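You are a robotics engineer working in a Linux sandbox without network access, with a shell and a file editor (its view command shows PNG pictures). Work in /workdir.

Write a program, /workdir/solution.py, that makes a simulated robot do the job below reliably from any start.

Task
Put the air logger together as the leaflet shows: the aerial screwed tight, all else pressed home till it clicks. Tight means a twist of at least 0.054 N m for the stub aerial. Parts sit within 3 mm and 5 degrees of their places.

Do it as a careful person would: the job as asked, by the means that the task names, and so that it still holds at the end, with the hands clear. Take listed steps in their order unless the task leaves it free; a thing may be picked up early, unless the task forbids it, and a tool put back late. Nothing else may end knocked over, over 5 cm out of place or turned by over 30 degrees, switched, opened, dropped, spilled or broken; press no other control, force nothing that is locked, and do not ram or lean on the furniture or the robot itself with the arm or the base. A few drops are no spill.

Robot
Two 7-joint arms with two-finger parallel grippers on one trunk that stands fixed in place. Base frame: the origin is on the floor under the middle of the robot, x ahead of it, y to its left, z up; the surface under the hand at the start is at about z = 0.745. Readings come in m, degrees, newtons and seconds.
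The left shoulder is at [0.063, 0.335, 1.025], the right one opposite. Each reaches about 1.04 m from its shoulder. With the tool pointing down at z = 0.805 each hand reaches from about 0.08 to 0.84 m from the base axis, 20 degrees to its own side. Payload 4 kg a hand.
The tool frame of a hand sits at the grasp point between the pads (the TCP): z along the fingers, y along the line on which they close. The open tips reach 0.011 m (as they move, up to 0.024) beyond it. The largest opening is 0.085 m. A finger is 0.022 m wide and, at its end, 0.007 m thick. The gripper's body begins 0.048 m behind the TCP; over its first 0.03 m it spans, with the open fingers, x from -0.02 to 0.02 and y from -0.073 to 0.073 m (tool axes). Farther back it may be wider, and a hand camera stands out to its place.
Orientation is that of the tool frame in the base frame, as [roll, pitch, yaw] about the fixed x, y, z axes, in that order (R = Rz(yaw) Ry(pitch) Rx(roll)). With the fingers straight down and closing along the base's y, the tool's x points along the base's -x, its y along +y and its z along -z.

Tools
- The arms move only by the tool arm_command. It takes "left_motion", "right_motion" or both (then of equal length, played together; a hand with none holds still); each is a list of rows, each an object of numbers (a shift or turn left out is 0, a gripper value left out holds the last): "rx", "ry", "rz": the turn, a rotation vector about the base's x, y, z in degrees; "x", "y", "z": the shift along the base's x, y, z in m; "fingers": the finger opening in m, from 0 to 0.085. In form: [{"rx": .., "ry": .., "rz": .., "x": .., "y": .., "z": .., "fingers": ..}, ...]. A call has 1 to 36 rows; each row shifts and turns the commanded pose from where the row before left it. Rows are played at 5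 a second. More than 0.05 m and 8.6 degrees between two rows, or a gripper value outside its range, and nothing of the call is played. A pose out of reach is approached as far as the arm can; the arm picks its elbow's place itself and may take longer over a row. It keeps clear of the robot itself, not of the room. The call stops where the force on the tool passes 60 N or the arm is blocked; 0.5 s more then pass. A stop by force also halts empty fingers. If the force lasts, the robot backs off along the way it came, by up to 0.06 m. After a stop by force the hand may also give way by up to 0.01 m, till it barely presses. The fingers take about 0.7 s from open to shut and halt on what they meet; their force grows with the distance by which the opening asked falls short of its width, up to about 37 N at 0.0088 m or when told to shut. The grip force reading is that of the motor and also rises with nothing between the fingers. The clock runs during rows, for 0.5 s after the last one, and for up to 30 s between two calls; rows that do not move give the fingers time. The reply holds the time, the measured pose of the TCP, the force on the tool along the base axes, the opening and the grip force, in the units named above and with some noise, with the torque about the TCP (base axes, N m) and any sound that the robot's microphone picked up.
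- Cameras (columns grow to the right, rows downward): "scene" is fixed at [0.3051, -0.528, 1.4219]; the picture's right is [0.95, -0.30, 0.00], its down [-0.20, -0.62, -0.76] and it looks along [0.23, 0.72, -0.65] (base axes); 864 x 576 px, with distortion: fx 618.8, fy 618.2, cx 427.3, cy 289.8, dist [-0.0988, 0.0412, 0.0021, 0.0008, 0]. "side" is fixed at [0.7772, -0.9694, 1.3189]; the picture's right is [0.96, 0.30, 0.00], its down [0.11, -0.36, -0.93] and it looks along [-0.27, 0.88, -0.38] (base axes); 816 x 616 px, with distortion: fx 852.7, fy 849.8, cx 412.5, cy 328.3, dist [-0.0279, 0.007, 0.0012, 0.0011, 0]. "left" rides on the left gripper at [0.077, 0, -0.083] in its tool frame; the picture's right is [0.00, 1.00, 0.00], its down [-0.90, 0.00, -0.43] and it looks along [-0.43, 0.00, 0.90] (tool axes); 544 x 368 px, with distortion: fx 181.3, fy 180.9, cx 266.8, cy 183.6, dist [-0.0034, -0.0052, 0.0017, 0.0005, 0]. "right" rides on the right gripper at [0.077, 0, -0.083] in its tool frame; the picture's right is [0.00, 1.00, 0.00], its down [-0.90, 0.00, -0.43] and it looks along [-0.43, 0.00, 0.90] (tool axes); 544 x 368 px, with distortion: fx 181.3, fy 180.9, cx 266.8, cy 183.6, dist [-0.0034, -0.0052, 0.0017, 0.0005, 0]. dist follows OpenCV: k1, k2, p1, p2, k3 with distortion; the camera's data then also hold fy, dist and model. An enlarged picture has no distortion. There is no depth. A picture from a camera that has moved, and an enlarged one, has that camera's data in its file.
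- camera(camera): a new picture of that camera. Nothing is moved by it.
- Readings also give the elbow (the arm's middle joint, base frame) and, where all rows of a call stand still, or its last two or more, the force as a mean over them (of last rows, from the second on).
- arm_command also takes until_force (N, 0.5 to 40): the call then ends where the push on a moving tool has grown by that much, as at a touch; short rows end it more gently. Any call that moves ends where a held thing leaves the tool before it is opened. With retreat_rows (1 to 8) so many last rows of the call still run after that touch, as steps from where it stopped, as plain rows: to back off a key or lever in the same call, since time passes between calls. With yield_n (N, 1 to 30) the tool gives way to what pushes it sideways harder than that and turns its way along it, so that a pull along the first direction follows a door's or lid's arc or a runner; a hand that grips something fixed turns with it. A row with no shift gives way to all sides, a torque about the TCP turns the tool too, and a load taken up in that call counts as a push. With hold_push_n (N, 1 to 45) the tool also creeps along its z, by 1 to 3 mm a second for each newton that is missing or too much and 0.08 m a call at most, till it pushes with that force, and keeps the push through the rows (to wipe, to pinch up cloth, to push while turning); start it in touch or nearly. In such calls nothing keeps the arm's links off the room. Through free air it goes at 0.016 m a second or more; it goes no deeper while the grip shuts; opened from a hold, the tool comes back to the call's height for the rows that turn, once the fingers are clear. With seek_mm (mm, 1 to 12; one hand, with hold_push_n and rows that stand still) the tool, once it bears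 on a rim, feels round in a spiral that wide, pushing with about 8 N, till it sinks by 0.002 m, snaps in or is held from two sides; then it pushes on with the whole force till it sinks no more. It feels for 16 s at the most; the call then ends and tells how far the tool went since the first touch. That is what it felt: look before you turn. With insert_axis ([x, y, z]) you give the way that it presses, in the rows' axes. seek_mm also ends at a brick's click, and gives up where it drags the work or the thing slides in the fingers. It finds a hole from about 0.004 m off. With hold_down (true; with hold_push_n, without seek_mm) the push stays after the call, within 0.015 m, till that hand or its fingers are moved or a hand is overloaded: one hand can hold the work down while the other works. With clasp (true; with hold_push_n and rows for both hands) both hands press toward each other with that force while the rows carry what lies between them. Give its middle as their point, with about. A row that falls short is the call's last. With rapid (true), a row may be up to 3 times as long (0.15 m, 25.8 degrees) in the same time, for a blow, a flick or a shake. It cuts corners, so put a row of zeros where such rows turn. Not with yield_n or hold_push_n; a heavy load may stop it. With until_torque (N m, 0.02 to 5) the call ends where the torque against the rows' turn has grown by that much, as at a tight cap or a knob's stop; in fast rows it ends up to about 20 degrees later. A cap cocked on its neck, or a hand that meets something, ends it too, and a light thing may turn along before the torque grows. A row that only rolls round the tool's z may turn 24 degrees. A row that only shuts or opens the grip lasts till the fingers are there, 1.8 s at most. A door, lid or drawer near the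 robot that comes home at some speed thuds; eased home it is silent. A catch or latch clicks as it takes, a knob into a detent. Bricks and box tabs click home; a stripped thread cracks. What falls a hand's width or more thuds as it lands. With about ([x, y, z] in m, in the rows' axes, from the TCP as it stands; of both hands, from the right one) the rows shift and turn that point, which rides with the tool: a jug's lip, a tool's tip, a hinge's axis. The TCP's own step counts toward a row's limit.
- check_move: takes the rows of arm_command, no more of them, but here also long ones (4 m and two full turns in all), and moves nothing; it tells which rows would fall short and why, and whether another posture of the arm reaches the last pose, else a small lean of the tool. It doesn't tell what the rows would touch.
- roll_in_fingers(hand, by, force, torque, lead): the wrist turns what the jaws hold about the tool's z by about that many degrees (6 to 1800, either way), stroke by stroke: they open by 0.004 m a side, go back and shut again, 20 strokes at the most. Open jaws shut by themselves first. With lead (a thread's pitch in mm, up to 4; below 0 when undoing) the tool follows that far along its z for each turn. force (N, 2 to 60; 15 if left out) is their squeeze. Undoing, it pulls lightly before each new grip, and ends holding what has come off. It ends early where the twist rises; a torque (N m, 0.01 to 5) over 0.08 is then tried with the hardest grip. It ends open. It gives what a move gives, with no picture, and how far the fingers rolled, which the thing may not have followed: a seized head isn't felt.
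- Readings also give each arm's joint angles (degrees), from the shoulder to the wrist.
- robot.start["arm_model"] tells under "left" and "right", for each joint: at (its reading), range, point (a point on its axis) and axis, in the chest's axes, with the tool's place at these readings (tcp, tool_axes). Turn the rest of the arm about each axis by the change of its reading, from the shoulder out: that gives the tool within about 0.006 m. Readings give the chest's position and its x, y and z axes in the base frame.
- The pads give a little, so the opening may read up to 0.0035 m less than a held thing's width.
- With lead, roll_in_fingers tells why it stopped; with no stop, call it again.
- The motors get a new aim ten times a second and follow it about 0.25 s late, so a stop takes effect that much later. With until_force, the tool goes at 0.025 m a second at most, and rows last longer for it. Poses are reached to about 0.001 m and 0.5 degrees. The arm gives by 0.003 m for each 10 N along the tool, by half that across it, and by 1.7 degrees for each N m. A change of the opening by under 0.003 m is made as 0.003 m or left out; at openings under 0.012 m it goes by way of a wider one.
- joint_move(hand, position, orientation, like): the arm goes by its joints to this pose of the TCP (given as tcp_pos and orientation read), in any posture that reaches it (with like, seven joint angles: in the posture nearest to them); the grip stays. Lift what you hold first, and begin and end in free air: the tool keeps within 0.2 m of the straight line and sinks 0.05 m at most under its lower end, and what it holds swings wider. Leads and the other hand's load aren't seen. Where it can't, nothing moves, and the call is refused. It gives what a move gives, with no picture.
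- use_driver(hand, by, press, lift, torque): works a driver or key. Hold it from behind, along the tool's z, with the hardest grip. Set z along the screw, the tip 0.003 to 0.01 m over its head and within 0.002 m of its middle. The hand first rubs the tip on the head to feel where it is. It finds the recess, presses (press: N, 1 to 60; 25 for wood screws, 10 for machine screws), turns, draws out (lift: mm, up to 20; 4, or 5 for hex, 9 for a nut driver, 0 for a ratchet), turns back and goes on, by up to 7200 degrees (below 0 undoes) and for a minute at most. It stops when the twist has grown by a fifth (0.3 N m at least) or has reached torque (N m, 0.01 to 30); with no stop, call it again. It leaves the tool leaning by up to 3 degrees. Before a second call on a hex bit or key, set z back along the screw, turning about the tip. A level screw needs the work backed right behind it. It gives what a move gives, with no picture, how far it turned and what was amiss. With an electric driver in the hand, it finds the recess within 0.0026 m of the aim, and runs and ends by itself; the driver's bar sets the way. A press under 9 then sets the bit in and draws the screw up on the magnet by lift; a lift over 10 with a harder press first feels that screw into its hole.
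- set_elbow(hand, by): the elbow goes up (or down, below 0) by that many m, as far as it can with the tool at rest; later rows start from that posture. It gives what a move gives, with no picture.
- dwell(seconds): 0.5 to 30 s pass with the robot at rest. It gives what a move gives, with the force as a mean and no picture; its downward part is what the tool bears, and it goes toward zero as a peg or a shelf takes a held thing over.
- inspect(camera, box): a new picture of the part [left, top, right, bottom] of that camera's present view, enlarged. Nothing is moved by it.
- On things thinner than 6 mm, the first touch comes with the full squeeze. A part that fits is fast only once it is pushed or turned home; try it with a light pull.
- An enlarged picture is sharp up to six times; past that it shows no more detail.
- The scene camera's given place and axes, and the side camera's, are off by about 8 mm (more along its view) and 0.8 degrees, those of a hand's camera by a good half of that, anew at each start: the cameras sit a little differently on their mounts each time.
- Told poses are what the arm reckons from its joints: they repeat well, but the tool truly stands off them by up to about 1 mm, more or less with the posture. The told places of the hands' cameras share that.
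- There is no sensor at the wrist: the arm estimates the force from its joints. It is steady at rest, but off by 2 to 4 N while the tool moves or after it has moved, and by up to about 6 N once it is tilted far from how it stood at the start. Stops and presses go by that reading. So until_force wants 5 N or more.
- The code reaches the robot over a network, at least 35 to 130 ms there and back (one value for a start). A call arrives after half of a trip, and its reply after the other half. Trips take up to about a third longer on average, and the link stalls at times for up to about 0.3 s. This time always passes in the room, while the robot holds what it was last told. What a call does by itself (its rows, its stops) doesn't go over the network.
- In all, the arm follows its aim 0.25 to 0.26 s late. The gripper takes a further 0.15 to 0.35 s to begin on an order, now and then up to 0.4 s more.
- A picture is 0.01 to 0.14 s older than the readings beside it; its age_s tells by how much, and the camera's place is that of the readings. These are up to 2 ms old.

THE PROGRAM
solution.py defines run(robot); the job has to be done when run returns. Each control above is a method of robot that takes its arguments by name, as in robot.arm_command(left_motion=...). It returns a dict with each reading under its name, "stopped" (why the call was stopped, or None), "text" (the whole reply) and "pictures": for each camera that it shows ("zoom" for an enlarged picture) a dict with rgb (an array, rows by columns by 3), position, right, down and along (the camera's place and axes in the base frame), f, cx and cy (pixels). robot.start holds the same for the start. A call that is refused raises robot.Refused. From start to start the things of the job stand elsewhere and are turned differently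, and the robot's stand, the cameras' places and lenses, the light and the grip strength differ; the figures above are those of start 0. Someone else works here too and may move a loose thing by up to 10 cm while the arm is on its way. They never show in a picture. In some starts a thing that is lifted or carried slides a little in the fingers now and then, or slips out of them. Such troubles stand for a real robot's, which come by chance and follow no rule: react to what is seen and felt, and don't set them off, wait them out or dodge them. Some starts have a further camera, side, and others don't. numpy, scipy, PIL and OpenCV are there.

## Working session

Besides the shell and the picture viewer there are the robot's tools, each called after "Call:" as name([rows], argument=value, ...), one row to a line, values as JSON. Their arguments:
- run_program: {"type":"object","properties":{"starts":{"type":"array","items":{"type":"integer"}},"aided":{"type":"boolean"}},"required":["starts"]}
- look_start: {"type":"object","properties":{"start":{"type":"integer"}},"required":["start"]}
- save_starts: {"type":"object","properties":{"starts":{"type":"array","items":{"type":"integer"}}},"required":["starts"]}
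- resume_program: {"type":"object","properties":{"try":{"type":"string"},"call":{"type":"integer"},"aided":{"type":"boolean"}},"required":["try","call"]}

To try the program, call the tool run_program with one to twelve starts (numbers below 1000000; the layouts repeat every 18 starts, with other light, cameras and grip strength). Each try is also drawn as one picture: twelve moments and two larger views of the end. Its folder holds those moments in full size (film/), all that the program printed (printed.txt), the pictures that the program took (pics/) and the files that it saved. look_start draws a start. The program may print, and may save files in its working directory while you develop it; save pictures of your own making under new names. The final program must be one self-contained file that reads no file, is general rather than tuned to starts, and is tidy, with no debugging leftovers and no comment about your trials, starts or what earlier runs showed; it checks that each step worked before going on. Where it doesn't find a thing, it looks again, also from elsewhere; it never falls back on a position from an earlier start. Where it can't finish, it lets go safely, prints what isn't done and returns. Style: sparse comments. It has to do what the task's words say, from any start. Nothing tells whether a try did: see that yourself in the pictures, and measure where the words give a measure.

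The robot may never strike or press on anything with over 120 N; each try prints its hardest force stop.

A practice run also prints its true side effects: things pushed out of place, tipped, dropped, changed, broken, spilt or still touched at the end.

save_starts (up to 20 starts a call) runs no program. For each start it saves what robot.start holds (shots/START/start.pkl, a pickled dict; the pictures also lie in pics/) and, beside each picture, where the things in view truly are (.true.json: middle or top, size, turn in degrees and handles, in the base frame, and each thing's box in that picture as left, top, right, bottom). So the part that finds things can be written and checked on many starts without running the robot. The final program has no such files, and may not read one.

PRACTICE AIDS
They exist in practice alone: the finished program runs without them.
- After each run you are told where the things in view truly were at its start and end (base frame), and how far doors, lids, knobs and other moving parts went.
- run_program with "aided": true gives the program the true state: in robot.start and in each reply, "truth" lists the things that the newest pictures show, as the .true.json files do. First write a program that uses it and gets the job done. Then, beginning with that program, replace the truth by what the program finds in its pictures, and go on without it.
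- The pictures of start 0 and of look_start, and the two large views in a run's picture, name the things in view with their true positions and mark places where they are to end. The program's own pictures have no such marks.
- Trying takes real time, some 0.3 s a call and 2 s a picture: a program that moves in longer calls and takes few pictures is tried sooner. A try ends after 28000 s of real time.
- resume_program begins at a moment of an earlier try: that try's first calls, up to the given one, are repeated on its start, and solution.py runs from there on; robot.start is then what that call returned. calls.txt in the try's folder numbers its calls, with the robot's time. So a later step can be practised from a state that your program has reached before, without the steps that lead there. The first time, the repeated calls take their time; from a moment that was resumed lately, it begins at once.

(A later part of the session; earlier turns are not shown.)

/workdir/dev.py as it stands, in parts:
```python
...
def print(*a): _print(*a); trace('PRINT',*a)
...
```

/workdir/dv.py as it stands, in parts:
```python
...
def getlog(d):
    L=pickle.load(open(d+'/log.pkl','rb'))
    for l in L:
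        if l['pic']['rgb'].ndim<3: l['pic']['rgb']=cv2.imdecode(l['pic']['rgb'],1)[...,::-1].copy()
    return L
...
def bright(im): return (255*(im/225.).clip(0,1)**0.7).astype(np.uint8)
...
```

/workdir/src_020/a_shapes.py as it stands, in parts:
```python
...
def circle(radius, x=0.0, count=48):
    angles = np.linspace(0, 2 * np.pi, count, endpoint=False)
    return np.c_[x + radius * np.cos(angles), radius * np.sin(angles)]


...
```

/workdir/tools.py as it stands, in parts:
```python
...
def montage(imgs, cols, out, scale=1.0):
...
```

```bash
cd /workdir && f=runs/021_start6/trace.txt; grep -E '^(carry|come_in|touch|wiggled|pushed|DONE|PRINT|shift|put_down|plan)' $f | cut -c1-150 | head -60; n=$(grep -n 'DONE menu' $f | cut -d: -f1); sed -n "$((n+1)),$((n+75))p" $f | cut -c1-210
```

```text
plan left -19.360663310977106 0
carry 0 2
come_in 0.0
touch [-0.01  0.75  1.55]  
pushed [-0.54 -0.02  0.05]   snap
DONE battery ['snap'] 1.0 height [ 0.02 -0.16 -0.07] seat err [-0.03  1.04  0.4 ] tilt 0
plan left -19.511595252888394 0
carry 0 2
come_in 10.0
touch [-0.18  0.41  1.38]  
pushed [-0.08  0.31 -1.12]   snap
DONE dust sensor ['snap'] 0.97 height [ 0.   -0.16 -0.15] seat err [-0.01  0.69  0.4 ] tilt 0
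plan left -17.059882715913812 0
carry 0 2
come_in 0.0
touch [0.51 0.2  3.48]  
wiggled [0.41 0.2  1.28]    
pushed [ 0.26 -0.2   0.18]     snap
DONE display ['snap'] 0.96 height [-0.02  0.18 -0.01] seat err [-0.    0.38  0.4 ] tilt 0
plan left -19.965649013075588 330
carry 0 2
come_in 0.0
touch [-0.01  0.08  0.95]  
pushed [-0.41 -0.28 -0.95]   snap
DONE gas sensor ['snap'] 0.88 height [-0.01  0.22 -0.2 ] seat err [ 0.01 -0.07  0.4 ] tilt 0
plan left 2.570583123395408 0
carry 0 2
come_in 0.0
touch [-0.07  0.35  1.46]  
pushed [-0.12  0.35  0.06]   snap
DONE cover ['snap'] 0.96 height [0.01 0.04 0.11] seat err [0. 0. 0.] tilt 0
shift right 0 15 0.21476394931847073
put_down 0.0 [460.   0. 745.   0.   0. -15.]
carry 0 2
plan left -19.82330244944914 330
carry 0 2
come_in 0.0
touch [-0.19  0.43  0.7 ]  snap
pushed [-0.32 -0.73  0.2 ]  snap 
DONE inlet cap ['snap'] 0.63 height [-0.01 -0.15  0.63] seat err [ 0.   -0.31  0.6 ] tilt 0
plan left -19.978796896471884 345
carry 0 2
come_in 0.0
touch [-0.2  -0.37  0.47]  
pushed [ 0.31 -1.22 -3.63]   snap
DONE menu knob ['snap'] 0.98 height [-0.01  0.15 -0.02] seat err [0.01 0.26 0.  ] tilt 0
plan left -9.144997907461699 0
carry 0 2
come_in 0.0
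touch [ 0.27 -0.03  4.14]  
PRINT aerial: the base is not where it was
DONE aerial [] 0.9 height [ 0.11  0.11 -0.11] seat err [-0.92  0.47  0.  ] tilt 0
PRINT aerial: the base is not where it was
DONE aerial [] 0.84 height [-0.09  0.13  0.39] seat err [ 0.48 -0.45  0.  ] tilt 0
PRINT aerial: the base is not where it was
DONE aerial [] 0.82 height [-0.06  0.08  0.1 ] seat err [ 0.38 -0.09  0.  ] tilt 0
PRINT aerial: the base is not where it was
DONE aerial [] 0.85 height [-0.18  0.25 -0.76] seat err [-0.51  0.8   0.  ] tilt 0
PRINT aerial: the fingers closed on nothing
PRINT aerial: the base is not where it was
plan left -9.144997907461699 0
  [242] 375s pick/rise l [567.1  72.5 894.8] [179.7, 0.3, 89.2] o=27.6 F=[1.0, 1.1, 0.8]    
  [243] 381s pick/travel l [637.4 -40.9 905.3] [-179.8, 0.0, -32.8] o=27.6 F=[0.2, -0.2, 0.8]  q=[ 37  62  18  30 -16  89   5]  
recheck aerial 0.84 [637.19 -40.59 751.    -0.    -0.   -34.01] [-0.62  0.33 -1.18] true-est [-0.19  0.59  0.1 ] tilt 0
  [245] 382s fetch/pick l [637.3 -40.4 864.5] [-179.8, 0.0, -33.7] o=27.6 F=[1.2, 0.4, -0.4]    
recheck aerial 0.83 [637.18 -40.27 751.    -0.    -0.   -32.42] [-0.18  0.26  1.59] true-est [-0.18  0.27  0.1 ] tilt 0
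  [247] 386s fetch/pick l [636.9 -40.6 790.1] [-179.8, 0.0, -32.7] o=27.6 F=[1.2, -0.3, 0.9] {'until_force': 12}   
  [248] 388s pick/fingers l [636.9 -40.6 790. ] [-179.8, 0.0, -32.2] o=12.4 F=[1.3, 0.5, 0.7]    
grip 1.0 [-0.06  0.03 -0.46  0.04  0.    0.52] true-est [-0.84 -0.38  0.1 ] tilt 0
  [250] 389s fetch/pick l [637.6 -40.2 809.9] [-179.8, 0.0, -32.2] o=12.4 F=[0.9, 0.3, -0.3]    
  [251] 391s carry/rise l [637.3 -41.1 839.2] [-179.8, 0.0, -32.2] o=12.4 F=[0.1, -1.1, 1.1]    
carry 0 2
  [252] 398s carry/travel l [622.5 220.7 840.8] [-179.9, 0.0, -117.1] o=12.4 F=[1.5, -0.5, 0.9]  q=[ 20  47  17  76 -14  60 116]  
  [253] 400s fit/roll l [622.6 220.2 841.2] [179.9, -0.1, -31.0] o=12.4 F=[1.0, -0.3, 0.4]    
recheck base 0.92 [568.56 143.02 745.    -0.    -0.   -91.  ] [ 0.19  0.09 -0.08] true-est [-0.56 -0.02  0.5 ] tilt 0
regauge (1.0, [0.01, -0.01, 0.0, 0.0]) (1.0, [0.01, -0.01, 0.01, 0.0]) (1.0, [0.46, -0.01, -0.39, -0.44]) (1.0, [0.01, -0.01, 0.0, 0.0]) true-est [-0.45 -0.23 -0.09] tilt 0
come_in 0.0
  [256] 401s land/come_in l [622.5 220.5 831.5] [179.9, 0.0, -31.0] o=12.4 F=[0.9, 0.1, 0.2]    
  [257] 403s land/come_in l [569.7 220.7 831.9] [179.9, 0.0, -31.0] o=12.4 F=[1.3, 0.8, -0.9]    
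recheck base 0.94 [568.64 143.12 745.    -0.    -0.   -90.99] [-0.1   0.08  0.  ] true-est [-0.64 -0.12  0.5 ] tilt 0
regauge (0.85, [0.0, -0.0, -0.0, 0.0]) (0.85, [0.01, -0.01, -0.03, 0.0]) (0.85, [0.33, -0.02, -0.32, -0.25]) (0.85, [0.0, -0.0, -0.0, 0.0]) true-est [-0.83  0.16  0.19] tilt 0
  [260] 404s land/settle l [570.1 221.  827. ] [179.9, 0.0, -31.0] o=12.4 F=[1.6, 0.1, 0.2]    
before [0.1  0.05 8.24]
  [261] 405s land/lower l [569.9 220.9 822.9] [179.9, -0.2, -31.0] o=12.4 F=[0.1, -0.5, 1.0] {'until_force': 7}  STOP stopped in row 4 (left hand): the force on the tool changed by as much as was asked; the com
touch [ 0.27 -0.03  4.14]  
  [262] 407s stroke/fingers l [569.8 220.9 822.9] [179.9, -0.2, -31.0] o=12.4 F=[-0.2, -0.2, 0.8]    
  [263] 407s fit/stroke l [569.8 221.  822.8] [179.9, -0.3, -31.0] o=12.4 F=[-3.3, 0.2, 11.9]    
  [264] 412s fit/stroke l [570.  221.1 822.4] [180.0, 0.2, -174.7] o=12.4 F=[-2.5, 0.3, 8.7]    
  [265] 413s fit/stroke l [570.  221.1 822.4] [180.0, 0.2, -175.2] o=12.4 F=[-0.4, -0.8, -0.1]    
  [266] 414s stroke/fingers l [570.2 221.  822.9] [180.0, 0.2, -175.2] o=21.2 F=[0.1, -1.2, 0.0]    
  [267] 417s screw/roll l [570.3 221.2 823. ] [180.0, 0.0, -31.1] o=21.2 F=[1.1, 0.1, 0.5]    
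  [268] 418s fasten/screw l [570.  221.4 821.8] [179.9, 0.0, -31.2] o=21.2 F=[1.1, 0.0, 0.7]    
stroke 144 [ 48.8  63.3  75.3  90.  -62.5  76.9  65.7] seat err [-0.01 -0.36  3.  ] tilt 0
  [269] 419s stroke/fingers l [569.7 221.2 821.7] [179.9, 0.0, -31.2] o=12.4 F=[1.3, -0.4, 0.6]    
  [270] 420s screw/stroke l [569.8 221.2 821.7] [179.9, -0.1, -31.2] o=12.4 F=[-1.6, -0.2, 11.6]    
  [271] 425s screw/stroke l [570.6 220.8 821. ] [179.7, 0.3, -175.2] o=12.4 F=[-0.9, 1.0, 10.2]    
  [272] 426s screw/stroke l [570.1 221.  821.4] [179.6, 0.2, -175.3] o=12.4 F=[1.3, -0.1, 0.0]    
  [273] 427s stroke/fingers l [570.2 221.1 821.5] [-179.9, 0.3, -175.3] o=21.2 F=[1.0, -0.1, 0.6]    
  [274] 430s screw/roll l [569.6 221.1 822.2] [179.9, 0.2, -31.1] o=21.2 F=[1.6, 0.1, 1.1]    
  [275] 431s fasten/screw l [569.6 221.4 820.9] [179.9, 0.2, -31.2] o=21.2 F=[1.7, -0.5, 1.5]    
stroke 288 [ 43.9  54.6  59.5  89.7 -50.2  66.   58.1] seat err [-0.01 -0.36  3.  ] tilt 0
  [276] 432s stroke/fingers l [569.9 221.5 821. ] [180.0, 0.3, -31.2] o=12.0 F=[1.7, 0.9, 1.8]    
  [277] 433s screw/stroke l [570.1 221.5 820.9] [180.0, 0.2, -31.2] o=12.0 F=[-1.1, 0.9, 13.1]    
  [278] 438s screw/stroke l [570.7 220.9 820.5] [179.8, 0.2, -175.3] o=12.0 F=[-0.8, 2.3, 8.1]    
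  [279] 439s screw/stroke l [570.1 220.6 820.9] [179.7, -0.1, -175.4] o=12.0 F=[0.9, 0.6, -0.1]    
  [280] 440s stroke/fingers l [570.2 221.2 821.6] [179.7, -0.1, -175.4] o=21.2 F=[1.1, 0.0, 0.1]    
  [281] 442s screw/roll l [570.1 220.8 821.6] [179.9, 0.1, -31.1] o=21.2 F=[0.6, 0.2, 1.4]    
  [282] 444s fasten/screw l [570.  221.  820.6] [179.9, 0.1, -31.2] o=21.2 F=[1.2, 0.3, 2.0]    
stroke 432 [ 47.6  60.6  70.6  89.9 -59.1  73.4  63.7] seat err [-0.01 -0.36  3.  ] tilt 0
  [283] 445s stroke/fingers l [569.6 220.7 820.5] [179.9, 0.0, -31.3] o=12.0 F=[0.9, 0.4, 1.5]    
  [284] 446s screw/stroke l [569.6 220.8 820.5] [179.9, 0.0, -31.3] o=12.0 F=[-1.5, 0.6, 10.7]    
  [285] 450s screw/stroke l [569.7 220.6 819.8] [179.8, 0.1, -175.5] o=12.0 F=[-2.4, 2.0, 9.4]    
  [286] 451s screw/stroke l [569.9 220.6 820.1] [179.7, 0.0, -175.5] o=12.0 F=[0.7, 1.0, 0.2]    
  [287] 453s stroke/fingers l [570.1 220.6 821.3] [179.7, 0.1, -175.5] o=21.2 F=[0.6, 0.6, 0.1]    
  [288] 456s screw/roll l [569.7 221.1 820.9] [179.9, 0.1, -31.3] o=21.2 F=[0.5, -1.0, 0.7]    
  [289] 456s fasten/screw l [569.9 221.3 821.3] [179.9, 0.1, -31.4] o=21.2 F=[0.4, -1.1, 0.7]    
stroke 576 [ 43.9  54.5  59.4  89.8 -50.2  65.8  58.4] seat err [-0.02  0.64  2.  ] tilt 0
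  [290] 458s stroke/fingers l [569.7 221.2 820.1] [179.9, 0.1, -31.4] o=12.4 F=[-0.2, -1.1, 0.8]    
  [291] 459s screw/stroke l [569.7 221.3 820. ] [179.9, 0.1, -31.4] o=12.4 F=[-2.9, -0.8, 10.0]    
  [292] 463s screw/stroke l [570.9 220.9 819.7] [179.8, 0.3, -175.4] o=12.4 F=[-0.8, 1.1, 8.7]    
  [293] 464s screw/stroke l [570.1 220.7 820. ] [179.7, 0.2, -175.4] o=12.4 F=[0.4, -0.4, 1.3]    
  [294] 465s stroke/fingers l [570.2 220.8 821.2] [179.7, 0.2, -175.4] o=21.2 F=[0.7, 0.0, 0.8]    
  [295] 468s screw/roll l [569.9 220.5 820.3] [179.9, 0.2, -31.3] o=21.2 F=[0.5, -0.3, 0.9]    
  [296] 469s fasten/screw l [570.1 220.9 820.8] [179.9, 0.1, -31.4] o=21.2 F=[0.6, 0.0, 0.9]    
stroke 720 [ 47.6  60.6  70.5  89.8 -59.   73.4  63.7] seat err [-0.02  0.64  2.  ] tilt 0
  [297] 471s stroke/fingers l [569.9 220.6 819.8] [179.9, 0.1, -31.4] o=12.4 F=[0.9, -0.3, 0.5]    
  [298] 471s screw/stroke l [570.1 220.8 819.5] [179.9, 0.1, -31.4] o=12.4 F=[-1.5, 0.0, 9.6]    
  [299] 476s screw/stroke l [569.4 220.9 818.9] [179.9, 0.0, -175.6] o=12.4 F=[-3.1, -0.1, 10.3]    
  [300] 477s screw/stroke l [569.3 220.9 819.1] [179.9, 0.1, -175.5] o=12.4 F=[1.8, -0.9, 0.5]    
  [301] 478s stroke/fingers l [570.4 221.1 820.5] [179.9, 0.2, -175.5] o=21.2 F=[0.9, -0.2, 0.4]    
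  [302] 481s screw/roll l [570.2 221.2 820.5] [179.8, 0.1, -31.5] o=21.2 F=[-0.3, -0.5, 0.3]    
  [303] 482s fasten/screw l [570.4 221.3 819.3] [179.8, 0.1, -31.6] o=21.2 F=[0.7, -0.2, 0.7]    
stroke 864 [ 43.6  54.5  58.8  89.7 -50.   65.5  58.4] seat err [-0.02 -0.72  1.  ] tilt 0
  [304] 484s stroke/fingers l [570.5 221.6 819.3] [179.9, 0.2, -31.6] o=12.4 F=[0.6, 2.8, 0.9]    
  [305] 484s screw/stroke l [570.5 221.6 819.2] [179.9, 0.0, -31.6] o=12.4 F=[0.0, 2.2, 9.6]    
```

```bash
cd /workdir && f=runs/021_start6/trace.txt; n=$(grep -n 'stroke 1296' $f | head -1| cut -d: -f1); sed -n "$((n)),$((n+62))p" $f | grep -v fingers | cut -c1-230; grep -E '^(stroke|roll|PRINT aer)' $f | cut -c1-130 | sed -n 10,50p
```

```text
stroke 1296 [ 47.5  60.5  70.1  90.  -59.   72.9  64.1] seat err [-0.02 -0.72  0.  ] tilt 0
  [326] 524s screw/stroke l [569.7 220.9 817.9] [179.9, 0.0, -31.7] o=12.4 F=[-1.5, -0.3, 10.6]    
  [327] 528s screw/stroke l [569.4 221.  817.3] [-180.0, 0.2, -175.5] o=12.4 F=[-3.3, 0.2, 10.0]    
  [328] 530s screw/stroke l [569.8 221.6 819.1] [179.7, 0.3, -175.7] o=12.4 F=[1.1, 0.3, 0.2]    
  [330] 535s screw/roll l [570.3 220.9 818.6] [179.8, -0.1, -31.9] o=21.2 F=[1.5, 0.9, 0.0]    
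  [331] 536s fasten/screw l [570.3 221.  817.5] [179.8, 0.0, -32.0] o=21.2 F=[1.5, 0.8, 0.6]    
stroke 1440 [ 43.5  54.6  58.7  89.9 -50.4  65.2  59.1] seat err [-0.15  0.91  0.  ] tilt 0
  [333] 538s screw/stroke l [569.8 221.4 817.5] [179.8, -0.1, -31.9] o=12.4 F=[-0.8, 1.6, 12.0]    
  [334] 543s screw/stroke l [567.3 225.4 818.3] [179.6, -0.1, -175.3] o=12.4 F=[-6.4, 4.8, 13.6]    
  [335] 544s screw/stroke l [568.8 222.1 818.2] [179.7, 0.0, -175.7] o=12.4 F=[-0.6, 2.7, 2.4]    
  [337] 548s screw/roll l [570.  221.6 817.8] [180.0, 0.2, -31.8] o=21.6 F=[0.8, 0.8, 0.6]    
  [338] 548s fasten/screw l [569.9 221.5 817.7] [180.0, 0.2, -32.0] o=21.6 F=[0.6, 1.2, 0.5]    
stroke 1584 [ 47.5  60.5  69.9  90.  -58.8  72.7  64.3] seat err [ 0.38 -0.08  0.  ] tilt 0
roll the twist at the wrist rose to the torque asked for
  [340] 562s fasten/screw l [570.4 221.1 819.3] [-180.0, -0.2, -61.1] o=18.9 F=[1.4, 0.1, -0.1]    
  [342] 564s screw/stroke l [570.4 221.2 819.1] [-179.9, -0.3, -61.1] o=12.4 F=[-0.1, 0.8, 10.9]    
  [343] 565s screw/stroke l [570.3 220.7 817.5] [-179.9, -0.1, -84.9] o=12.4 F=[-1.4, -1.1, 8.6]    
  [344] 567s screw/stroke l [569.9 221.2 818.3] [-179.9, 0.1, -85.0] o=12.4 F=[0.6, -0.3, -0.2]    
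  [346] 570s fasten/screw l [570.6 221.  894. ] [-179.9, 0.1, -85.0] o=21.2 F=[1.4, 0.4, -1.0]    
recheck base 0.2 [560.3  145.73 745.    -0.    -0.   -97.1 ] [-2.47 -8.39 -6.11] true-est [-21.3    5.27   0.5 ] tilt 0
PRINT aerial: the base is not where it was
  [349] 580s survey/travel l [ 379.9  250.1 1039.6] [-179.9, 0.3, -0.3] o=29.2 F=[1.2, -0.8, -0.3]  q=[ 38   4  27 104  -2  73 -11]  
  [351] 583s survey/travel l [ 570.   250.2 1039.4] [180.0, 0.1, 0.3] o=29.2 F=[0.7, -0.3, -0.6]  q=[ 20  30  20  69 -10  83  -1]  
  [353] 585s survey/travel l [ 569.7   -0.1 1039.7] [-179.9, -0.1, -0.1] o=29.2 F=[1.0, -1.1, -1.4]  q=[ 40  44  20  42 -14  95 -26]  
  [355] 588s survey/travel l [ 379.     0.3 1040. ] [-179.9, 0.1, 0.1] o=29.2 F=[1.0, -0.2, -1.2]  q=[ 60  22  21  82  -8  78 -39]  
  [357] 592s discover/travel l [ 570.4  250.1 1039.9] [-179.9, 0.1, 0.1] o=29.2 F=[-0.1, -0.6, -0.4]  q=[20 30 19 69 -9 83 -2]  
discover base [538. 150.] 0.93 [ 540.15  150.89  745.     -0.      0.   -112.31]
  [360] 598s screw/travel l [569.9 223.1 903.1] [180.0, 0.2, 23.8] o=26.5 F=[0.0, -0.8, 1.0]  q=[ 25  37  22  84 -15  62 -24]  
recheck base 0.91 [ 540.12  151.58  745.     -0.      0.   -112.38] [-0.62 -0.29 -0.07] true-est [-1.12 -0.58  0.5 ] tilt 0
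recheck base 0.92 [ 540.01  151.51  745.     -0.      0.   -112.36] [ 0.11 -0.07  0.02] true-est [-1.01 -0.51  0.5 ] tilt 0
DONE aerial [] 0.9 height [ 0.11  0.11 -0.11] seat err [-0.92  0.47  0.  ] tilt 0
  [364] 601s fasten/screw l [569.8 224.6 820.7] [180.0, 0.2, 23.8] o=26.5 F=[0.2, -0.7, 0.3]    
  [365] 604s screw/roll l [569.7 224.  820.8] [-179.9, -0.1, 167.7] o=26.5 F=[0.8, 0.1, -0.5]    
  [366] 605s fasten/screw l [569.6 224.1 822.6] [-179.9, -0.1, 167.6] o=26.5 F=[1.4, -0.5, -1.0]    
stroke 144 [  49.5   66.6   80.4   90.1  -66.2   81.3 -130.9] seat err [-0.92  0.47  0.  ] tilt 0
  [368] 607s screw/stroke l [569.6 223.9 822.6] [-179.9, -0.1, 167.6] o=12.0 F=[-1.3, 0.0, 10.1]    
  [369] 612s screw/stroke l [570.6 224.5 818.1] [179.9, -0.3, 23.7] o=12.0 F=[1.6, 0.0, 3.1]    
  [370] 614s screw/stroke l [569.7 224.5 822.5] [-179.8, -0.3, 23.5] o=12.0 F=[0.9, 0.5, -0.9]    
  [372] 619s screw/roll l [570.1 223.7 822.2] [179.7, 0.0, 167.6] o=21.2 F=[0.4, 0.7, 0.1]    
  [373] 620s fasten/screw l [570.2 223.7 822.4] [179.7, 0.1, 167.5] o=21.2 F=[0.4, 0.7, 0.2]    
stroke 288 [  50.    67.5   81.8   90.2  -67.2   82.1 -130.5] seat err [-0.79 -0.05  0.  ] tilt 0
  [375] 622s screw/stroke l [570.  224.7 821.7] [179.7, 0.2, 167.5] o=12.0 F=[0.0, 1.7, 9.1]    
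  [376] 627s screw/stroke l [568.8 223.9 818.1] [180.0, 0.2, 23.7] o=12.4 F=[-2.7, 2.8, 5.1]    
  [377] 628s screw/stroke l [569.2 224.1 821.5] [-180.0, 0.0, 23.5] o=12.4 F=[0.5, -0.9, 0.8]    
  [379] 632s screw/roll l [570.  224.5 821.3] [-179.9, 0.3, 167.8] o=21.2 F=[1.0, -1.5, -0.1]    
  [380] 633s fasten/screw l [570.1 224.4 821.5] [-179.9, 0.3, 167.7] o=21.2 F=[1.1, -1.5, 0.0]    
stroke 432 [  50.    68.5   83.1   90.7  -68.7   83.2 -129.6] seat err [0.1  0.27 0.  ] tilt 0
  [382] 635s screw/stroke l [570.2 224.6 821.7] [180.0, 0.2, 167.5] o=12.0 F=[-0.6, 0.8, 10.7]    
  [383] 640s screw/stroke l [570.9 221.9 818.7] [179.6, -0.2, 23.6] o=12.4 F=[2.8, -3.5, 5.6]    
stroke 1440 [ 43.5  54.6  58.7  89.9 -50.4  65.2  59.1] seat err [-0.15  0.91  0.  ] tilt 0
stroke 1584 [ 47.5  60.5  69.9  90.  -58.8  72.7  64.3] seat err [ 0.38 -0.08  0.  ] tilt 0
roll the twist at the wrist rose to the torque asked for
PRINT aerial: the base is not where it was
stroke 144 [  49.5   66.6   80.4   90.1  -66.2   81.3 -130.9] seat err [-0.92  0.47  0.  ] tilt 0
stroke 288 [  50.    67.5   81.8   90.2  -67.2   82.1 -130.5] seat err [-0.79 -0.05  0.  ] tilt 0
stroke 432 [  50.    68.5   83.1   90.7  -68.7   83.2 -129.6] seat err [0.1  0.27 0.  ] tilt 0
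stroke 576 [  50.3   69.6   84.5   90.5  -69.7   84.6 -129.1] seat err [-0.03 -0.22  0.  ] tilt 0
stroke 720 [  50.5   70.7   86.    90.4  -70.5   85.9 -128.8] seat err [ 0.39 -1.09  0.  ] tilt 0
stroke 864 [  50.5   71.7   87.3   90.4  -71.7   87.1 -128.3] seat err [ 0.17 -0.11  0.  ] tilt 0
stroke 1008 [  50.6   72.9   88.8   90.4  -72.8   88.5 -127.9] seat err [ 0.38 -0.27  0.  ] tilt 0
stroke 1152 [  50.7   73.9   90.2   90.3  -73.7   89.9 -127.6] seat err [-0.29 -0.28  0.  ] tilt 0
stroke 1296 [  50.5   74.9   91.4   90.7  -75.2   91.2 -126.8] seat err [0.77 0.61 0.  ] tilt 0
stroke 1440 [  50.7   75.9   92.7   90.5  -75.8   92.3 -126.7] seat err [-0.41 -0.2   0.  ] tilt 0
stroke 1584 [  50.5   77.    94.    90.6  -77.1   93.8 -126. ] seat err [ 0.48 -0.45  0.  ] tilt 0
roll the twist at the wrist rose to the torque asked for
PRINT aerial: the base is not where it was
stroke 144 [  50.2   68.2   82.8   90.3  -68.1   83.  -136.2] seat err [ 0.48 -0.45  0.  ] tilt 0
stroke 288 [  50.4   69.5   84.3   90.1  -69.2   84.6 -135.8] seat err [-0.85  0.61  0.  ] tilt 0
stroke 432 [  50.5   70.3   85.5   90.3  -70.3   85.5 -135.2] seat err [-0.43  0.49  0.  ] tilt 0
stroke 576 [  50.7   71.2   86.8   90.4  -71.3   86.7 -134.7] seat err [ 0.1  -0.27  0.  ] tilt 0
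stroke 720 [  50.5   72.3   88.1   90.3  -72.5   88.3 -134.1] seat err [0.   0.52 0.  ] tilt 0
stroke 864 [  50.8   73.5   89.6   90.4  -73.5   89.4 -133.9] seat err [0.36 0.54 0.  ] tilt 0
stroke 1008 [  50.8   74.6   91.1   90.2  -74.4   90.9 -133.7] seat err [ 0.07 -0.19  0.  ] tilt 0
stroke 1152 [  50.9   75.6   92.3   90.4  -75.6   92.1 -133.1] seat err [-0.09  0.79  0.  ] tilt 0
stroke 1296 [  50.8   76.7   93.7   90.2  -76.4   93.4 -132.8] seat err [ 0.9  -0.39  0.  ] tilt 0
stroke 1440 [  50.6   77.6   94.8   90.5  -77.7   94.7 -132.4] seat err [-0.64  1.01  0.  ] tilt 0
stroke 1584 [  50.7   78.7   96.3   90.3  -78.4   96.  -132.2] seat err [-0.44 -1.34  0.  ] tilt 0
roll the twist at the wrist rose to the torque asked for
PRINT aerial: the base is not where it was
stroke 144 [ 45.8  56.8  64.3  90.  -53.8  68.5 -45.1] seat err [ 0.38 -0.09  0.  ] tilt 0
stroke 288 [ 48.5  62.3  73.9  90.2 -61.5  75.5 -40.6] seat err [-0.16  0.47  0.  ] tilt 0
stroke 432 [ 48.8  63.4  75.4  90.2 -62.8  76.9 -39.8] seat err [-0.16 -0.89  0.  ] tilt 0
stroke 576 [ 48.8  64.5  76.7  89.9 -63.8  78.3 -39.1] seat err [0.51 0.36 0.  ] tilt 0
stroke 720 [ 49.8  66.5  80.   90.5 -66.4  80.5 -37.9] seat err [ 0.21 -0.04  0.  ] tilt 0
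stroke 864 [ 49.7  67.1  80.8  90.3 -67.   81.5 -37.2] seat err [-0.1   0.91  0.  ] tilt 0
stroke 1008 [ 50.2  68.5  82.8  90.4 -68.4  83.  -36.8] seat err [-0.43  0.49  0.  ] tilt 0
stroke 1152 [ 50.3  69.6  84.1  90.4 -69.7  84.2 -36.1] seat err [ 0.75 -1.01  0.  ] tilt 0
stroke 1296 [ 50.4  70.6  85.6  90.6 -70.8  85.7 -35.5] seat err [0.87 0.68 0.  ] tilt 0
stroke 1440 [ 50.5  71.8  87.   90.1 -71.5  87.1 -35.5] seat err [-0.09 -0.79  0.  ] tilt 0
stroke 1584 [ 50.5  72.6  88.1  90.5 -72.8  88.2 -34.5] seat err [0. 0. 0.] tilt 0
```

```bash
cd /workdir && f=runs/021_start4/trace.txt; n=$(grep -n 'DONE menu' $f | cut -d: -f1); sed -n "$((n+1)),$((n+36))p" $f | cut -c1-330
```

```text
plan right -17.795338000927774 0
  [390] 569s pick/rise r [ 621.3 -164.1  895.7] [179.8, 0.1, 96.1] o=27.6 F=[2.1, 0.3, -2.9]    
  [391] 576s pick/travel r [494.1 -94.1 905.5] [-179.9, -0.2, -11.8] o=27.6 F=[2.6, 0.7, -0.9]  q=[ 18  34 -17  89  11  59 -50]  
recheck aerial 0.88 [496.05 -92.98 751.    -0.    -0.   -12.8 ] [ 1.28  1.63 -1.06] true-est [-1.05 -0.02  0.1 ] tilt 0
  [393] 577s fetch/pick r [496.  -93.5 865.1] [-180.0, -0.1, -12.6] o=27.6 F=[1.7, 0.0, -1.6]    
recheck aerial 0.84 [496.   -93.03 751.    -0.    -0.   -12.5 ] [-0.04 -0.05  0.3 ] true-est [-1.    0.02  0.1 ] tilt 0
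  [395] 581s fetch/pick r [496.2 -93.1 790.3] [-179.9, -0.1, -12.6] o=27.6 F=[2.2, -0.3, -1.4] {'until_force': 12}   
  [396] 583s pick/fingers r [496.1 -93.3 790.1] [-180.0, -0.1, -12.6] o=12.4 F=[2.2, -0.4, -1.5]    
grip 0.8 [-2.32 -0.61 -0.39  0.09  0.21  0.26] true-est [-0.87 -0.14  0.1 ] tilt 0
  [398] 584s fetch/pick r [496.1 -92.7 810.3] [-179.9, -0.1, -12.6] o=12.4 F=[2.6, 0.0, -3.1]    
  [399] 585s carry/rise r [495.5 -93.2 840.4] [-180.0, -0.1, -12.6] o=12.4 F=[2.3, -0.1, -1.7]    
carry 0 2
  [400] 596s carry/travel r [555.1 -24.5 841.1] [-179.9, 0.0, -169.9] o=12.4 F=[2.4, 0.4, -2.9]  q=[ 22  50 -20  72  17  61 147]  
  [401] 599s fit/roll r [555.5 -24.1 840.3] [-180.0, -0.2, -109.6] o=12.4 F=[2.3, 0.7, -2.5]    {'right hand out of reach, approached as far as the arm can': 'row 3 (row 3: joint 7 at its end (1 is at the shoulder); short by 0.0 m and 5.0 degrees)'}
recheck base 0.93 [615.69 -93.53 745.    -0.    -0.   -83.69] [-0.05  0.05 -0.04] true-est [-0.69 -0.47  0.5 ] tilt 0
regauge (0.68, [-0.01, 0.08, -0.01, -0.0]) (0.68, [-0.0, 0.01, -0.24, -0.0]) (0.68, [0.03, 0.03, -0.07, -0.67]) (0.68, [-0.01, 0.08, -0.01, -0.0]) true-est [-0.25 -0.56  0.56] tilt 0
come_in 0.0
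  [404] 600s land/come_in r [556.9 -23.7 831.9] [-180.0, -0.2, -109.6] o=12.4 F=[3.2, -0.6, -2.9]    
  [405] 601s land/come_in r [558.5 -23.6 831.3] [180.0, -0.2, -110.1] o=12.4 F=[1.2, 0.1, -2.4]    {'right hand out of reach, approached as far as the arm can': 'row 1 (row 1: joint 7 at its end (1 is at the shoulder); short by 0.015 m and 0.0 degrees)'}
recheck base 0.93 [615.97 -93.6  745.    -0.    -0.   -83.65] [0.1  0.26 0.04] true-est [-0.97 -0.4   0.5 ] tilt 0
regauge (0.68, [-0.01, 0.01, -0.01, -0.0]) (0.68, [-0.0, -0.07, -0.22, -0.0]) (0.68, [-0.05, -0.05, 0.04, -0.52]) (0.68, [-0.01, 0.01, -0.01, -0.0]) true-est [-0.92 -0.92  0.37] tilt 0
  [408] 602s land/settle r [559.4 -23.5 827.3] [-179.9, -0.2, -110.1] o=12.4 F=[2.3, 0.6, -3.3]    
  [409] 604s land/settle r [559.9 -22.9 826.8] [-179.9, -0.2, -110.1] o=12.4 F=[1.7, 0.3, -2.8]    
  [410] 605s land/settle r [560.6 -21.7 826.1] [180.0, -0.2, -110.1] o=12.4 F=[1.7, 1.8, -3.0]    
  [411] 607s land/settle r [560.7 -23.6 825.7] [180.0, -0.2, -110.1] o=12.4 F=[1.5, 1.0, -2.8]    
before [  0.04 -46.83   7.02]
  [412] 609s land/lower r [561.3 -23.6 807.8] [180.0, -0.2, -110.1] o=12.4 F=[3.2, -0.7, -0.6] {'until_force': 7}   
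touch [  0.11 -46.24 -10.88]  
  [413] 610s stroke/fingers r [561.3 -23.6 807.7] [180.0, -0.2, -110.1] o=12.4 F=[3.2, -0.7, -0.6]    
  [414] 611s fit/stroke r [561.3 -23.3 801.7] [180.0, -0.2, -110.1] o=12.4 F=[0.9, -1.2, -1.8]    
  [415] 616s fit/stroke r [561.5 -23.4 801.9] [-179.7, 0.1, 105.7] o=12.4 F=[1.0, -0.6, -2.0]    
  [416] 617s fit/stroke r [561.6 -23.4 807.9] [-179.7, 0.1, 105.8] o=12.4 F=[2.3, 0.2, -2.8]    
  [417] 618s stroke/fingers r [561.6 -23.4 807.9] [-179.7, 0.1, 105.8] o=20.8 F=[2.4, 0.2, -2.6]    
  [418] 622s screw/roll r [561.1 -23.4 807.6] [179.8, -0.1, -110.4] o=20.8 F=[2.6, 1.4, -1.5]    
  [419] 623s fasten/screw r [557.6 -23.9 821.2] [-180.0, 0.0, -136.9] o=20.8 F=[2.3, 0.8, -4.6]    
stroke 144 [  2.7  84.  -97.6  71.6  86.7  99.1 148.1] seat err [  4.83 -45.6  -35.  ] tilt 0
```

```bash
cd /workdir && f=runs/021_start4/trace.txt; grep -E '^calib' $f | cut -c1-150; n=$(grep -n 'DONE dust' $f | cut -d: -f1); m=$(grep -n 'DONE display' $f | cut -d: -f1); sed -n "$((n+1)),$((m))p" $f | grep -E '^(recheck|regauge|grip|before|touch|wiggled|pushed)|land/lower' | sed -E 's/\{.until.*//' | cut -c1-200
```

```text
calib view 0.87 [ 617.43 -101.53  746.14   -0.18   -0.3   -86.21]
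calib view 0.88 [615.67 -95.19 745.64   0.01  -0.3  -86.25]
calib view 0.79 [609.05 -95.6  745.57  -0.19  -0.   -86.19]
calib view 0.77 [ 608.72 -102.36  745.04   -0.68    0.06  -86.21]
calib [ 2.68 -3.27 -0.92  0.04  0.22  0.  ] [612.82 -99.26 745.    -0.01  -0.01 -86.13] 0.12295476235025213
calib view 0.8 [ 611.29 -101.08  740.32   -0.52   -0.35  -85.53]
calib view 0.89 [ 615.55 -101.54  740.62   -0.26   -0.73  -85.59]
calib view 0.69 [617.89 -97.52 740.5    1.06   0.36 -85.59]
calib view 0.8 [614.27 -95.48 740.74   0.53   0.33 -85.66]
calib [-1.34  1.3  -3.49 -0.57 -0.24 -0.1 ] [614.31 -98.68 745.     0.    -0.   -85.61] 0.20157379515745336
recheck display 0.97 [452.56  31.17 745.    -0.    -0.    17.12] [1.86 0.86 0.3 ] true-est [-1.56 -0.17  0.4 ] tilt 0
recheck display 0.97 [452.92  31.64 745.    -0.    -0.    17.15] [0.48 0.34 0.03] true-est [-1.92 -0.64  0.4 ] tilt 0
grip 0.85 [-3.17 -0.84  0.48  0.2  -0.04  1.26] true-est [-1.39  0.22  0.4 ] tilt 0
recheck base 0.8 [614.43 -98.06 745.     0.    -0.   -85.6 ] [-0.61  0.16  0.01] true-est [-1.43 -0.94  0.5 ] tilt 0
regauge (0.91, [-0.01, -0.01, -0.0, -0.0]) (0.91, [-0.01, -0.01, -0.0, -0.0]) (0.91, [-0.19, -0.08, -0.34, 3.78]) (0.91, [-0.01, -0.01, -0.0, -0.0]) true-est [-2.05 -0.74 -0.44] tilt 0
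recheck base 0.68 [614.48 -98.2  745.     0.     0.   -85.66] [ 0.14  0.04 -0.05] true-est [-1.48 -0.8   0.5 ] tilt 0
regauge (0.66, [0.01, 0.08, 0.0, -0.0]) (0.65, [0.0, 0.08, 0.03, 0.0]) (0.66, [0.01, 0.06, -0.54, 3.77]) (0.66, [0.01, 0.08, 0.0, -0.0]) true-est [-1.45 -1.54 -0.04] tilt 0
before [ 0.43 -0.11  4.48]
  [122] 220s land/lower r [ 615.1 -117.4  787.7] [179.8, 0.0, 93.0] o=26.0 F=[1.6, -0.6, -1.6] 
touch [0.38 0.1  3.77]  
  [124] 225s land/lower r [ 615.1 -117.4  787.8] [179.8, 0.0, 93.0] o=26.0 F=[1.1, -1.2, -1.3] 
wiggled [0.38 0.1  3.87]    
regauge (0.63, [0.0, -0.01, 0.0, 0.0]) (0.63, [0.0, -0.01, 0.03, 0.0]) (0.62, [3.81, 0.41, -4.81, 6.66]) (0.63, [0.0, -0.01, 0.0, 0.0]) true-est [-2.09 -0.83 -0.12] tilt 0
recheck base 0.66 [614.33 -98.35 745.     0.     0.   -85.64] [ 0.13 -0.16  0.02] true-est [-1.33 -0.65  0.5 ] tilt 0
regauge (0.63, [-0.0, 0.0, 0.0, -0.0]) (0.46, [-0.0, 0.07, -2.19, 0.0]) (0.65, [-0.13, -0.02, -0.42, 3.65]) (0.63, [-0.0, 0.0, 0.0, -0.0]) true-est [-1.87 -0.88 -0.05] tilt 0
before [-0.45  0.3   5.17]
  [134] 234s land/lower r [ 615.2 -116.4  788.2] [179.8, 0.0, 93.0] o=26.0 F=[1.9, -1.1, -1.5] 
touch [-0.74  0.42  4.27]  
  [136] 239s land/lower r [ 615.3 -116.4  788.2] [179.8, 0.0, 93.4] o=26.0 F=[3.9, -1.3, 0.2] 
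wiggled [-0.74  0.54  4.27]    
regauge (0.65, [0.01, -0.0, 0.01, 0.0]) (0.66, [0.0, -0.01, 0.04, 0.0]) (0.85, [0.51, -0.01, -1.08, 4.27]) (0.65, [0.01, -0.0, 0.01, 0.0]) true-est [-1.86 -0.99  0.09] tilt 0
recheck base 0.7 [614.45 -98.3  745.    -0.     0.   -85.63] [-0.04  0.13  0.  ] true-est [-1.45 -0.7   0.5 ] tilt 0
regauge (0.64, [-0.0, -0.0, -0.0, -0.0]) (0.45, [0.0, 0.03, -2.2, 0.0]) (0.67, [-0.03, -0.02, -0.54, 3.75]) (0.64, [-0.0, -0.0, -0.0, -0.0]) true-est [-1.89 -1.19  0.19] tilt 0
before [-0.3   0.47  4.47]
  [146] 248s land/lower r [ 616.  -116.5  788.1] [179.7, 0.0, 93.4] o=26.0 F=[0.4, -0.8, -0.7] 
touch [-0.55  1.15  4.17]  
  [148] 253s land/lower r [ 615.9 -117.2  787.2] [179.7, 0.0, 93.4] o=26.0 F=[2.3, 0.8, -0.1] 
wiggled [0.14 0.99 3.27]    
regauge (0.39, [0.01, -0.06, 0.0, 0.0]) (0.46, [-0.0, -0.13, 0.9, 0.0]) (0.59, [5.16, 0.47, -6.55, 12.31]) (0.39, [0.01, -0.06, 0.0, 0.0]) true-est [-1.98 -1.69 -0.5 ] tilt 5
regauge (0.45, [0.01, -0.09, 0.0, 0.0]) (0.52, [-0.01, -0.09, 0.81, -0.0]) (0.9, [-0.56, -0.24, 0.95, 3.3]) (0.9, [-0.56, -0.24, 0.95, 3.3]) true-est [-1.11  0.08  0.74] tilt 5
recheck display 0.99 [422.63  40.47 745.    -0.     0.    -0.36] [ 2.63  0.47 -0.36] true-est [-1.63 -0.47  0.4 ] tilt 0
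recheck display 0.98 [422.88  40.23 745.    -0.     0.    -0.49] [ 0.26 -0.24 -0.13] true-est [-1.88 -0.23  0.4 ] tilt 0
grip 0.92 [-2.28 -0.68  0.11  0.16 -0.02 -0.04] true-est [-1.83 -0.51  0.4 ] tilt 0
recheck base 0.81 [615.03 -97.05 745.     0.     0.   -85.08] [-1.21  0.68  0.55] true-est [-1.03 -0.95  0.5 ] tilt 0
regauge (0.89, [-0.02, 0.06, -0.01, 0.0]) (0.88, [-0.01, 0.06, -0.12, 0.0]) (0.9, [-0.37, 0.08, 0.42, 0.25]) (0.89, [-0.02, 0.06, -0.01, 0.0]) true-est [-1.73 -0.55 -0.47] tilt 0
recheck base 0.71 [615.17 -97.18 745.     0.     0.   -85.16] [ 0.15  0.13 -0.08] true-est [-1.17 -0.82  0.5 ] tilt 0
regauge (0.72, [-0.0, -0.03, 0.0, 0.0]) (0.74, [-0.0, -0.03, 0.01, 0.0]) (0.72, [0.04, -0.04, -0.01, 0.25]) (0.72, [-0.0, -0.03, 0.0, 0.0]) true-est [-1.14 -1.47  0.36] tilt 0
before [-0.31 -0.15  4.7 ]
  [180] 298s land/lower r [ 616.2 -116.5  788.7] [179.7, -0.2, 94.7] o=26.0 F=[0.3, -0.8, -0.2] 
touch [-0.48  0.27  4.4 ]  
  [182] 304s land/lower r [ 616.4 -116.7  788.2] [179.7, -0.2, 94.7] o=26.0 F=[0.7, 0.0, -1.8] 
wiggled [-0.26  0.45  3.9 ]    
regauge (0.69, [-0.0, -0.0, 0.0, 0.0]) (0.7, [-0.0, -0.01, 0.01, 0.01]) (0.89, [0.78, -0.06, -0.82, 0.97]) (0.69, [-0.0, -0.0, 0.0, 0.0]) true-est [-1.77 -0.53  0.44] tilt 0
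recheck base 0.69 [615.29 -97.25 745.     0.     0.   -85.15] [0.08 0.11 0.01] true-est [-1.29 -0.75  0.5 ] tilt 0
regauge (0.7, [-0.0, 0.01, -0.0, 0.0]) (0.71, [-0.0, 0.0, -0.01, 0.0]) (0.71, [0.11, 0.0, -0.08, 0.31]) (0.7, [-0.0, 0.01, -0.0, 0.0]) true-est [-2.12 -1.44 -0.16] tilt 0
before [0.19 0.   5.01]
  [189] 309s land/lower r [ 616.1 -117.1  788.1] [179.7, -0.2, 94.6] o=26.0 F=[1.3, -1.2, -2.1] 
touch [0.04 0.01 3.8 ]  
  [191] 314s land/lower r [ 615.8 -117.3  788. ] [179.7, -0.1, 94.7] o=26.0 F=[2.4, -0.5, -1.9] 
wiggled [ 0.26 -0.31  3.71]    
regauge (0.75, [0.0, -0.01, 0.0, 0.0]) (0.75, [-0.0, -0.01, 0.03, 0.01]) (0.67, [3.44, 0.43, -3.83, 3.2]) (0.75, [0.0, -0.01, 0.0, 0.0]) true-est [-1.82 -0.84  0.24] tilt 0
recheck base 0.69 [615.22 -97.1  745.     0.     0.   -85.05] [-0.15 -0.06  0.1 ] true-est [-1.22 -0.9   0.5 ] tilt 0
regauge (0.73, [-0.01, 0.01, -0.0, 0.0]) (0.72, [-0.0, 0.01, -0.02, 0.0]) (0.75, [0.03, 0.01, -0.01, 0.19]) (0.73, [-0.01, 0.01, -0.0, 0.0]) true-est [-1.53 -1.04  0.24] tilt 0
before [-0.3   0.18  4.8 ]
  [201] 323s land/lower r [ 616.6 -116.4  788.6] [179.7, -0.2, 94.7] o=26.0 F=[1.5, 0.0, 0.1] 
touch [-0.47  0.6   4.3 ]  
  [203] 328s land/lower r [ 616.7 -116.   788.5] [179.7, -0.2, 94.7] o=26.0 F=[1.4, 0.5, -1.0] 
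wiggled [-0.86  0.73  4.2 ]    
regauge (0.86, [0.0, -0.02, 0.0, 0.0]) (0.86, [-0.0, -0.02, 0.01, 0.0]) (0.85, [0.07, -0.02, -0.06, 0.21]) (0.86, [0.0, -0.02, 0.0, 0.0]) true-est [-1.82 -0.46  0.17] tilt 0
recheck base 0.71 [615.33 -97.22 745.     0.     0.   -85.03] [0.12 0.1  0.02] true-est [-1.33 -0.78  0.5 ] tilt 0
regauge (0.73, [-0.0, 0.01, 0.0, 0.0]) (0.73, [-0.0, 0.01, 0.0, 0.0]) (0.73, [0.17, 0.01, -0.15, 0.34]) (0.73, [-0.0, 0.01, 0.0, 0.0]) true-est [-1.53 -1.37  0.17] tilt 0
before [0.79 0.16 4.9 ]
  [210] 334s land/lower r [ 616.4 -117.6  788.1] [179.7, -0.2, 94.6] o=26.0 F=[2.4, -0.8, -3.1] 
touch [0.59 0.17 3.8 ]  
  [212] 339s land/lower r [ 616.5 -117.4  787.8] [179.8, -0.1, 94.7] o=26.0 F=[1.6, -1.4, -1.9] 
wiggled [0.45 0.24 3.5 ]    
regauge (0.78, [0.0, -0.01, 0.0, 0.0]) (0.78, [-0.0, -0.02, 0.03, 0.01]) (0.67, [4.22, 0.53, -4.72, 3.86]) (0.78, [0.0, -0.01, 0.0, 0.0]) true-est [-1.22 -0.75 -0.14] tilt 0
recheck base 0.7 [615.75 -97.05 745.     0.     0.   -84.87] [-0.13  0.43  0.16] true-est [-1.75 -0.95  0.5 ] tilt 0
regauge (0.74, [-0.0, 0.0, -0.0, 0.0]) (0.75, [-0.0, 0.0, -0.01, 0.0]) (0.76, [0.1, 0.0, -0.1, 0.24]) (0.74, [-0.0, 0.0, -0.0, 0.0]) true-est [-1.41 -1.57 -0.02] tilt 0
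before [-0.3   0.57  5.3 ]
  [220] 346s land/lower r [ 619.1 -116.3  788.4] [179.7, -0.1, 94.6] o=26.0 F=[1.5, 0.7, -0.7] 
touch [-0.28  2.47  4.1 ]  
  [222] 351s land/lower r [ 618.4 -116.5  788.4] [179.7, -0.2, 94.7] o=26.0 F=[1.0, -0.2, -2.1] 
wiggled [-0.2   1.76  4.1 ]    
regauge (0.79, [0.0, 0.02, 0.0, 0.0]) (0.79, [-0.0, 0.02, 0.02, 0.0]) (0.79, [2.46, 0.23, -2.73, 2.35]) (0.79, [0.0, 0.02, 0.0, 0.0]) true-est [-1.18 -1.18 -0.22] tilt 0
recheck base 0.7 [616.02 -97.2  745.     0.     0.   -84.86] [0.18 0.26 0.01] true-est [-2.02 -0.8   0.5 ] tilt 0
regauge (0.73, [-0.0, -0.02, -0.0, 0.0]) (0.73, [-0.0, -0.02, -0.01, 0.0]) (0.76, [0.19, -0.02, -0.19, 0.3]) (0.73, [-0.0, -0.02, -0.0, 0.0]) true-est [-1.65 -0.5  -0.38] tilt 0
before [ 0.13 -0.65  4.7 ]
  [231] 359s land/lower r [ 616.5 -117.7  785.9] [179.8, 0.0, 94.7] o=26.0 F=[0.7, 0.0, -2.5] 
touch [ 0.76 -0.56  1.6 ]  snap
  [232] 361s land/lower r [ 615.8 -116.9  784.5] [179.9, 0.0, 94.7] o=26.0 F=[-0.7, -1.1, -3.0] 
pushed [-0.1  -1.24  0.2 ]  snap 
recheck base 0.72 [615.3  -96.62 745.     0.     0.   -84.56] [-0.64 -0.66  0.3 ] true-est [-1.3  -0.38  0.5 ] tilt 0
```

```bash
cd /workdir && python - <<'E'
from dv import *
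L=getlog('runs/021_start4')
ls=[l for l in L if 172<=l['n']<=179]
print([(l['n'],l['who']) for l in ls])
def sh(l):
    im=bright(l['pic']['rgb']); f=l['fits'][0]
    im=cv2.resize(im,None,fx=1.4,fy=1.4)
    for (u,v),h in zip(f['uv'].astype(float)*1.4+0.2,f['hit']): cv2.circle(im,(int(round(u)),int(round(v))),1,(0,255,0) if h else (255,0,0),-1)
    return im
montage([sh(l) for l in ls],2,'/workdir/pics/m.png',1)
E
```

```text
[(173, ['recheck', 'look', 'look']), (174, ['held_straight', 'regauge', 'look']), (177, ['recheck', 'look', 'look']), (178, ['held_straight', 'regauge', 'look'])]
```

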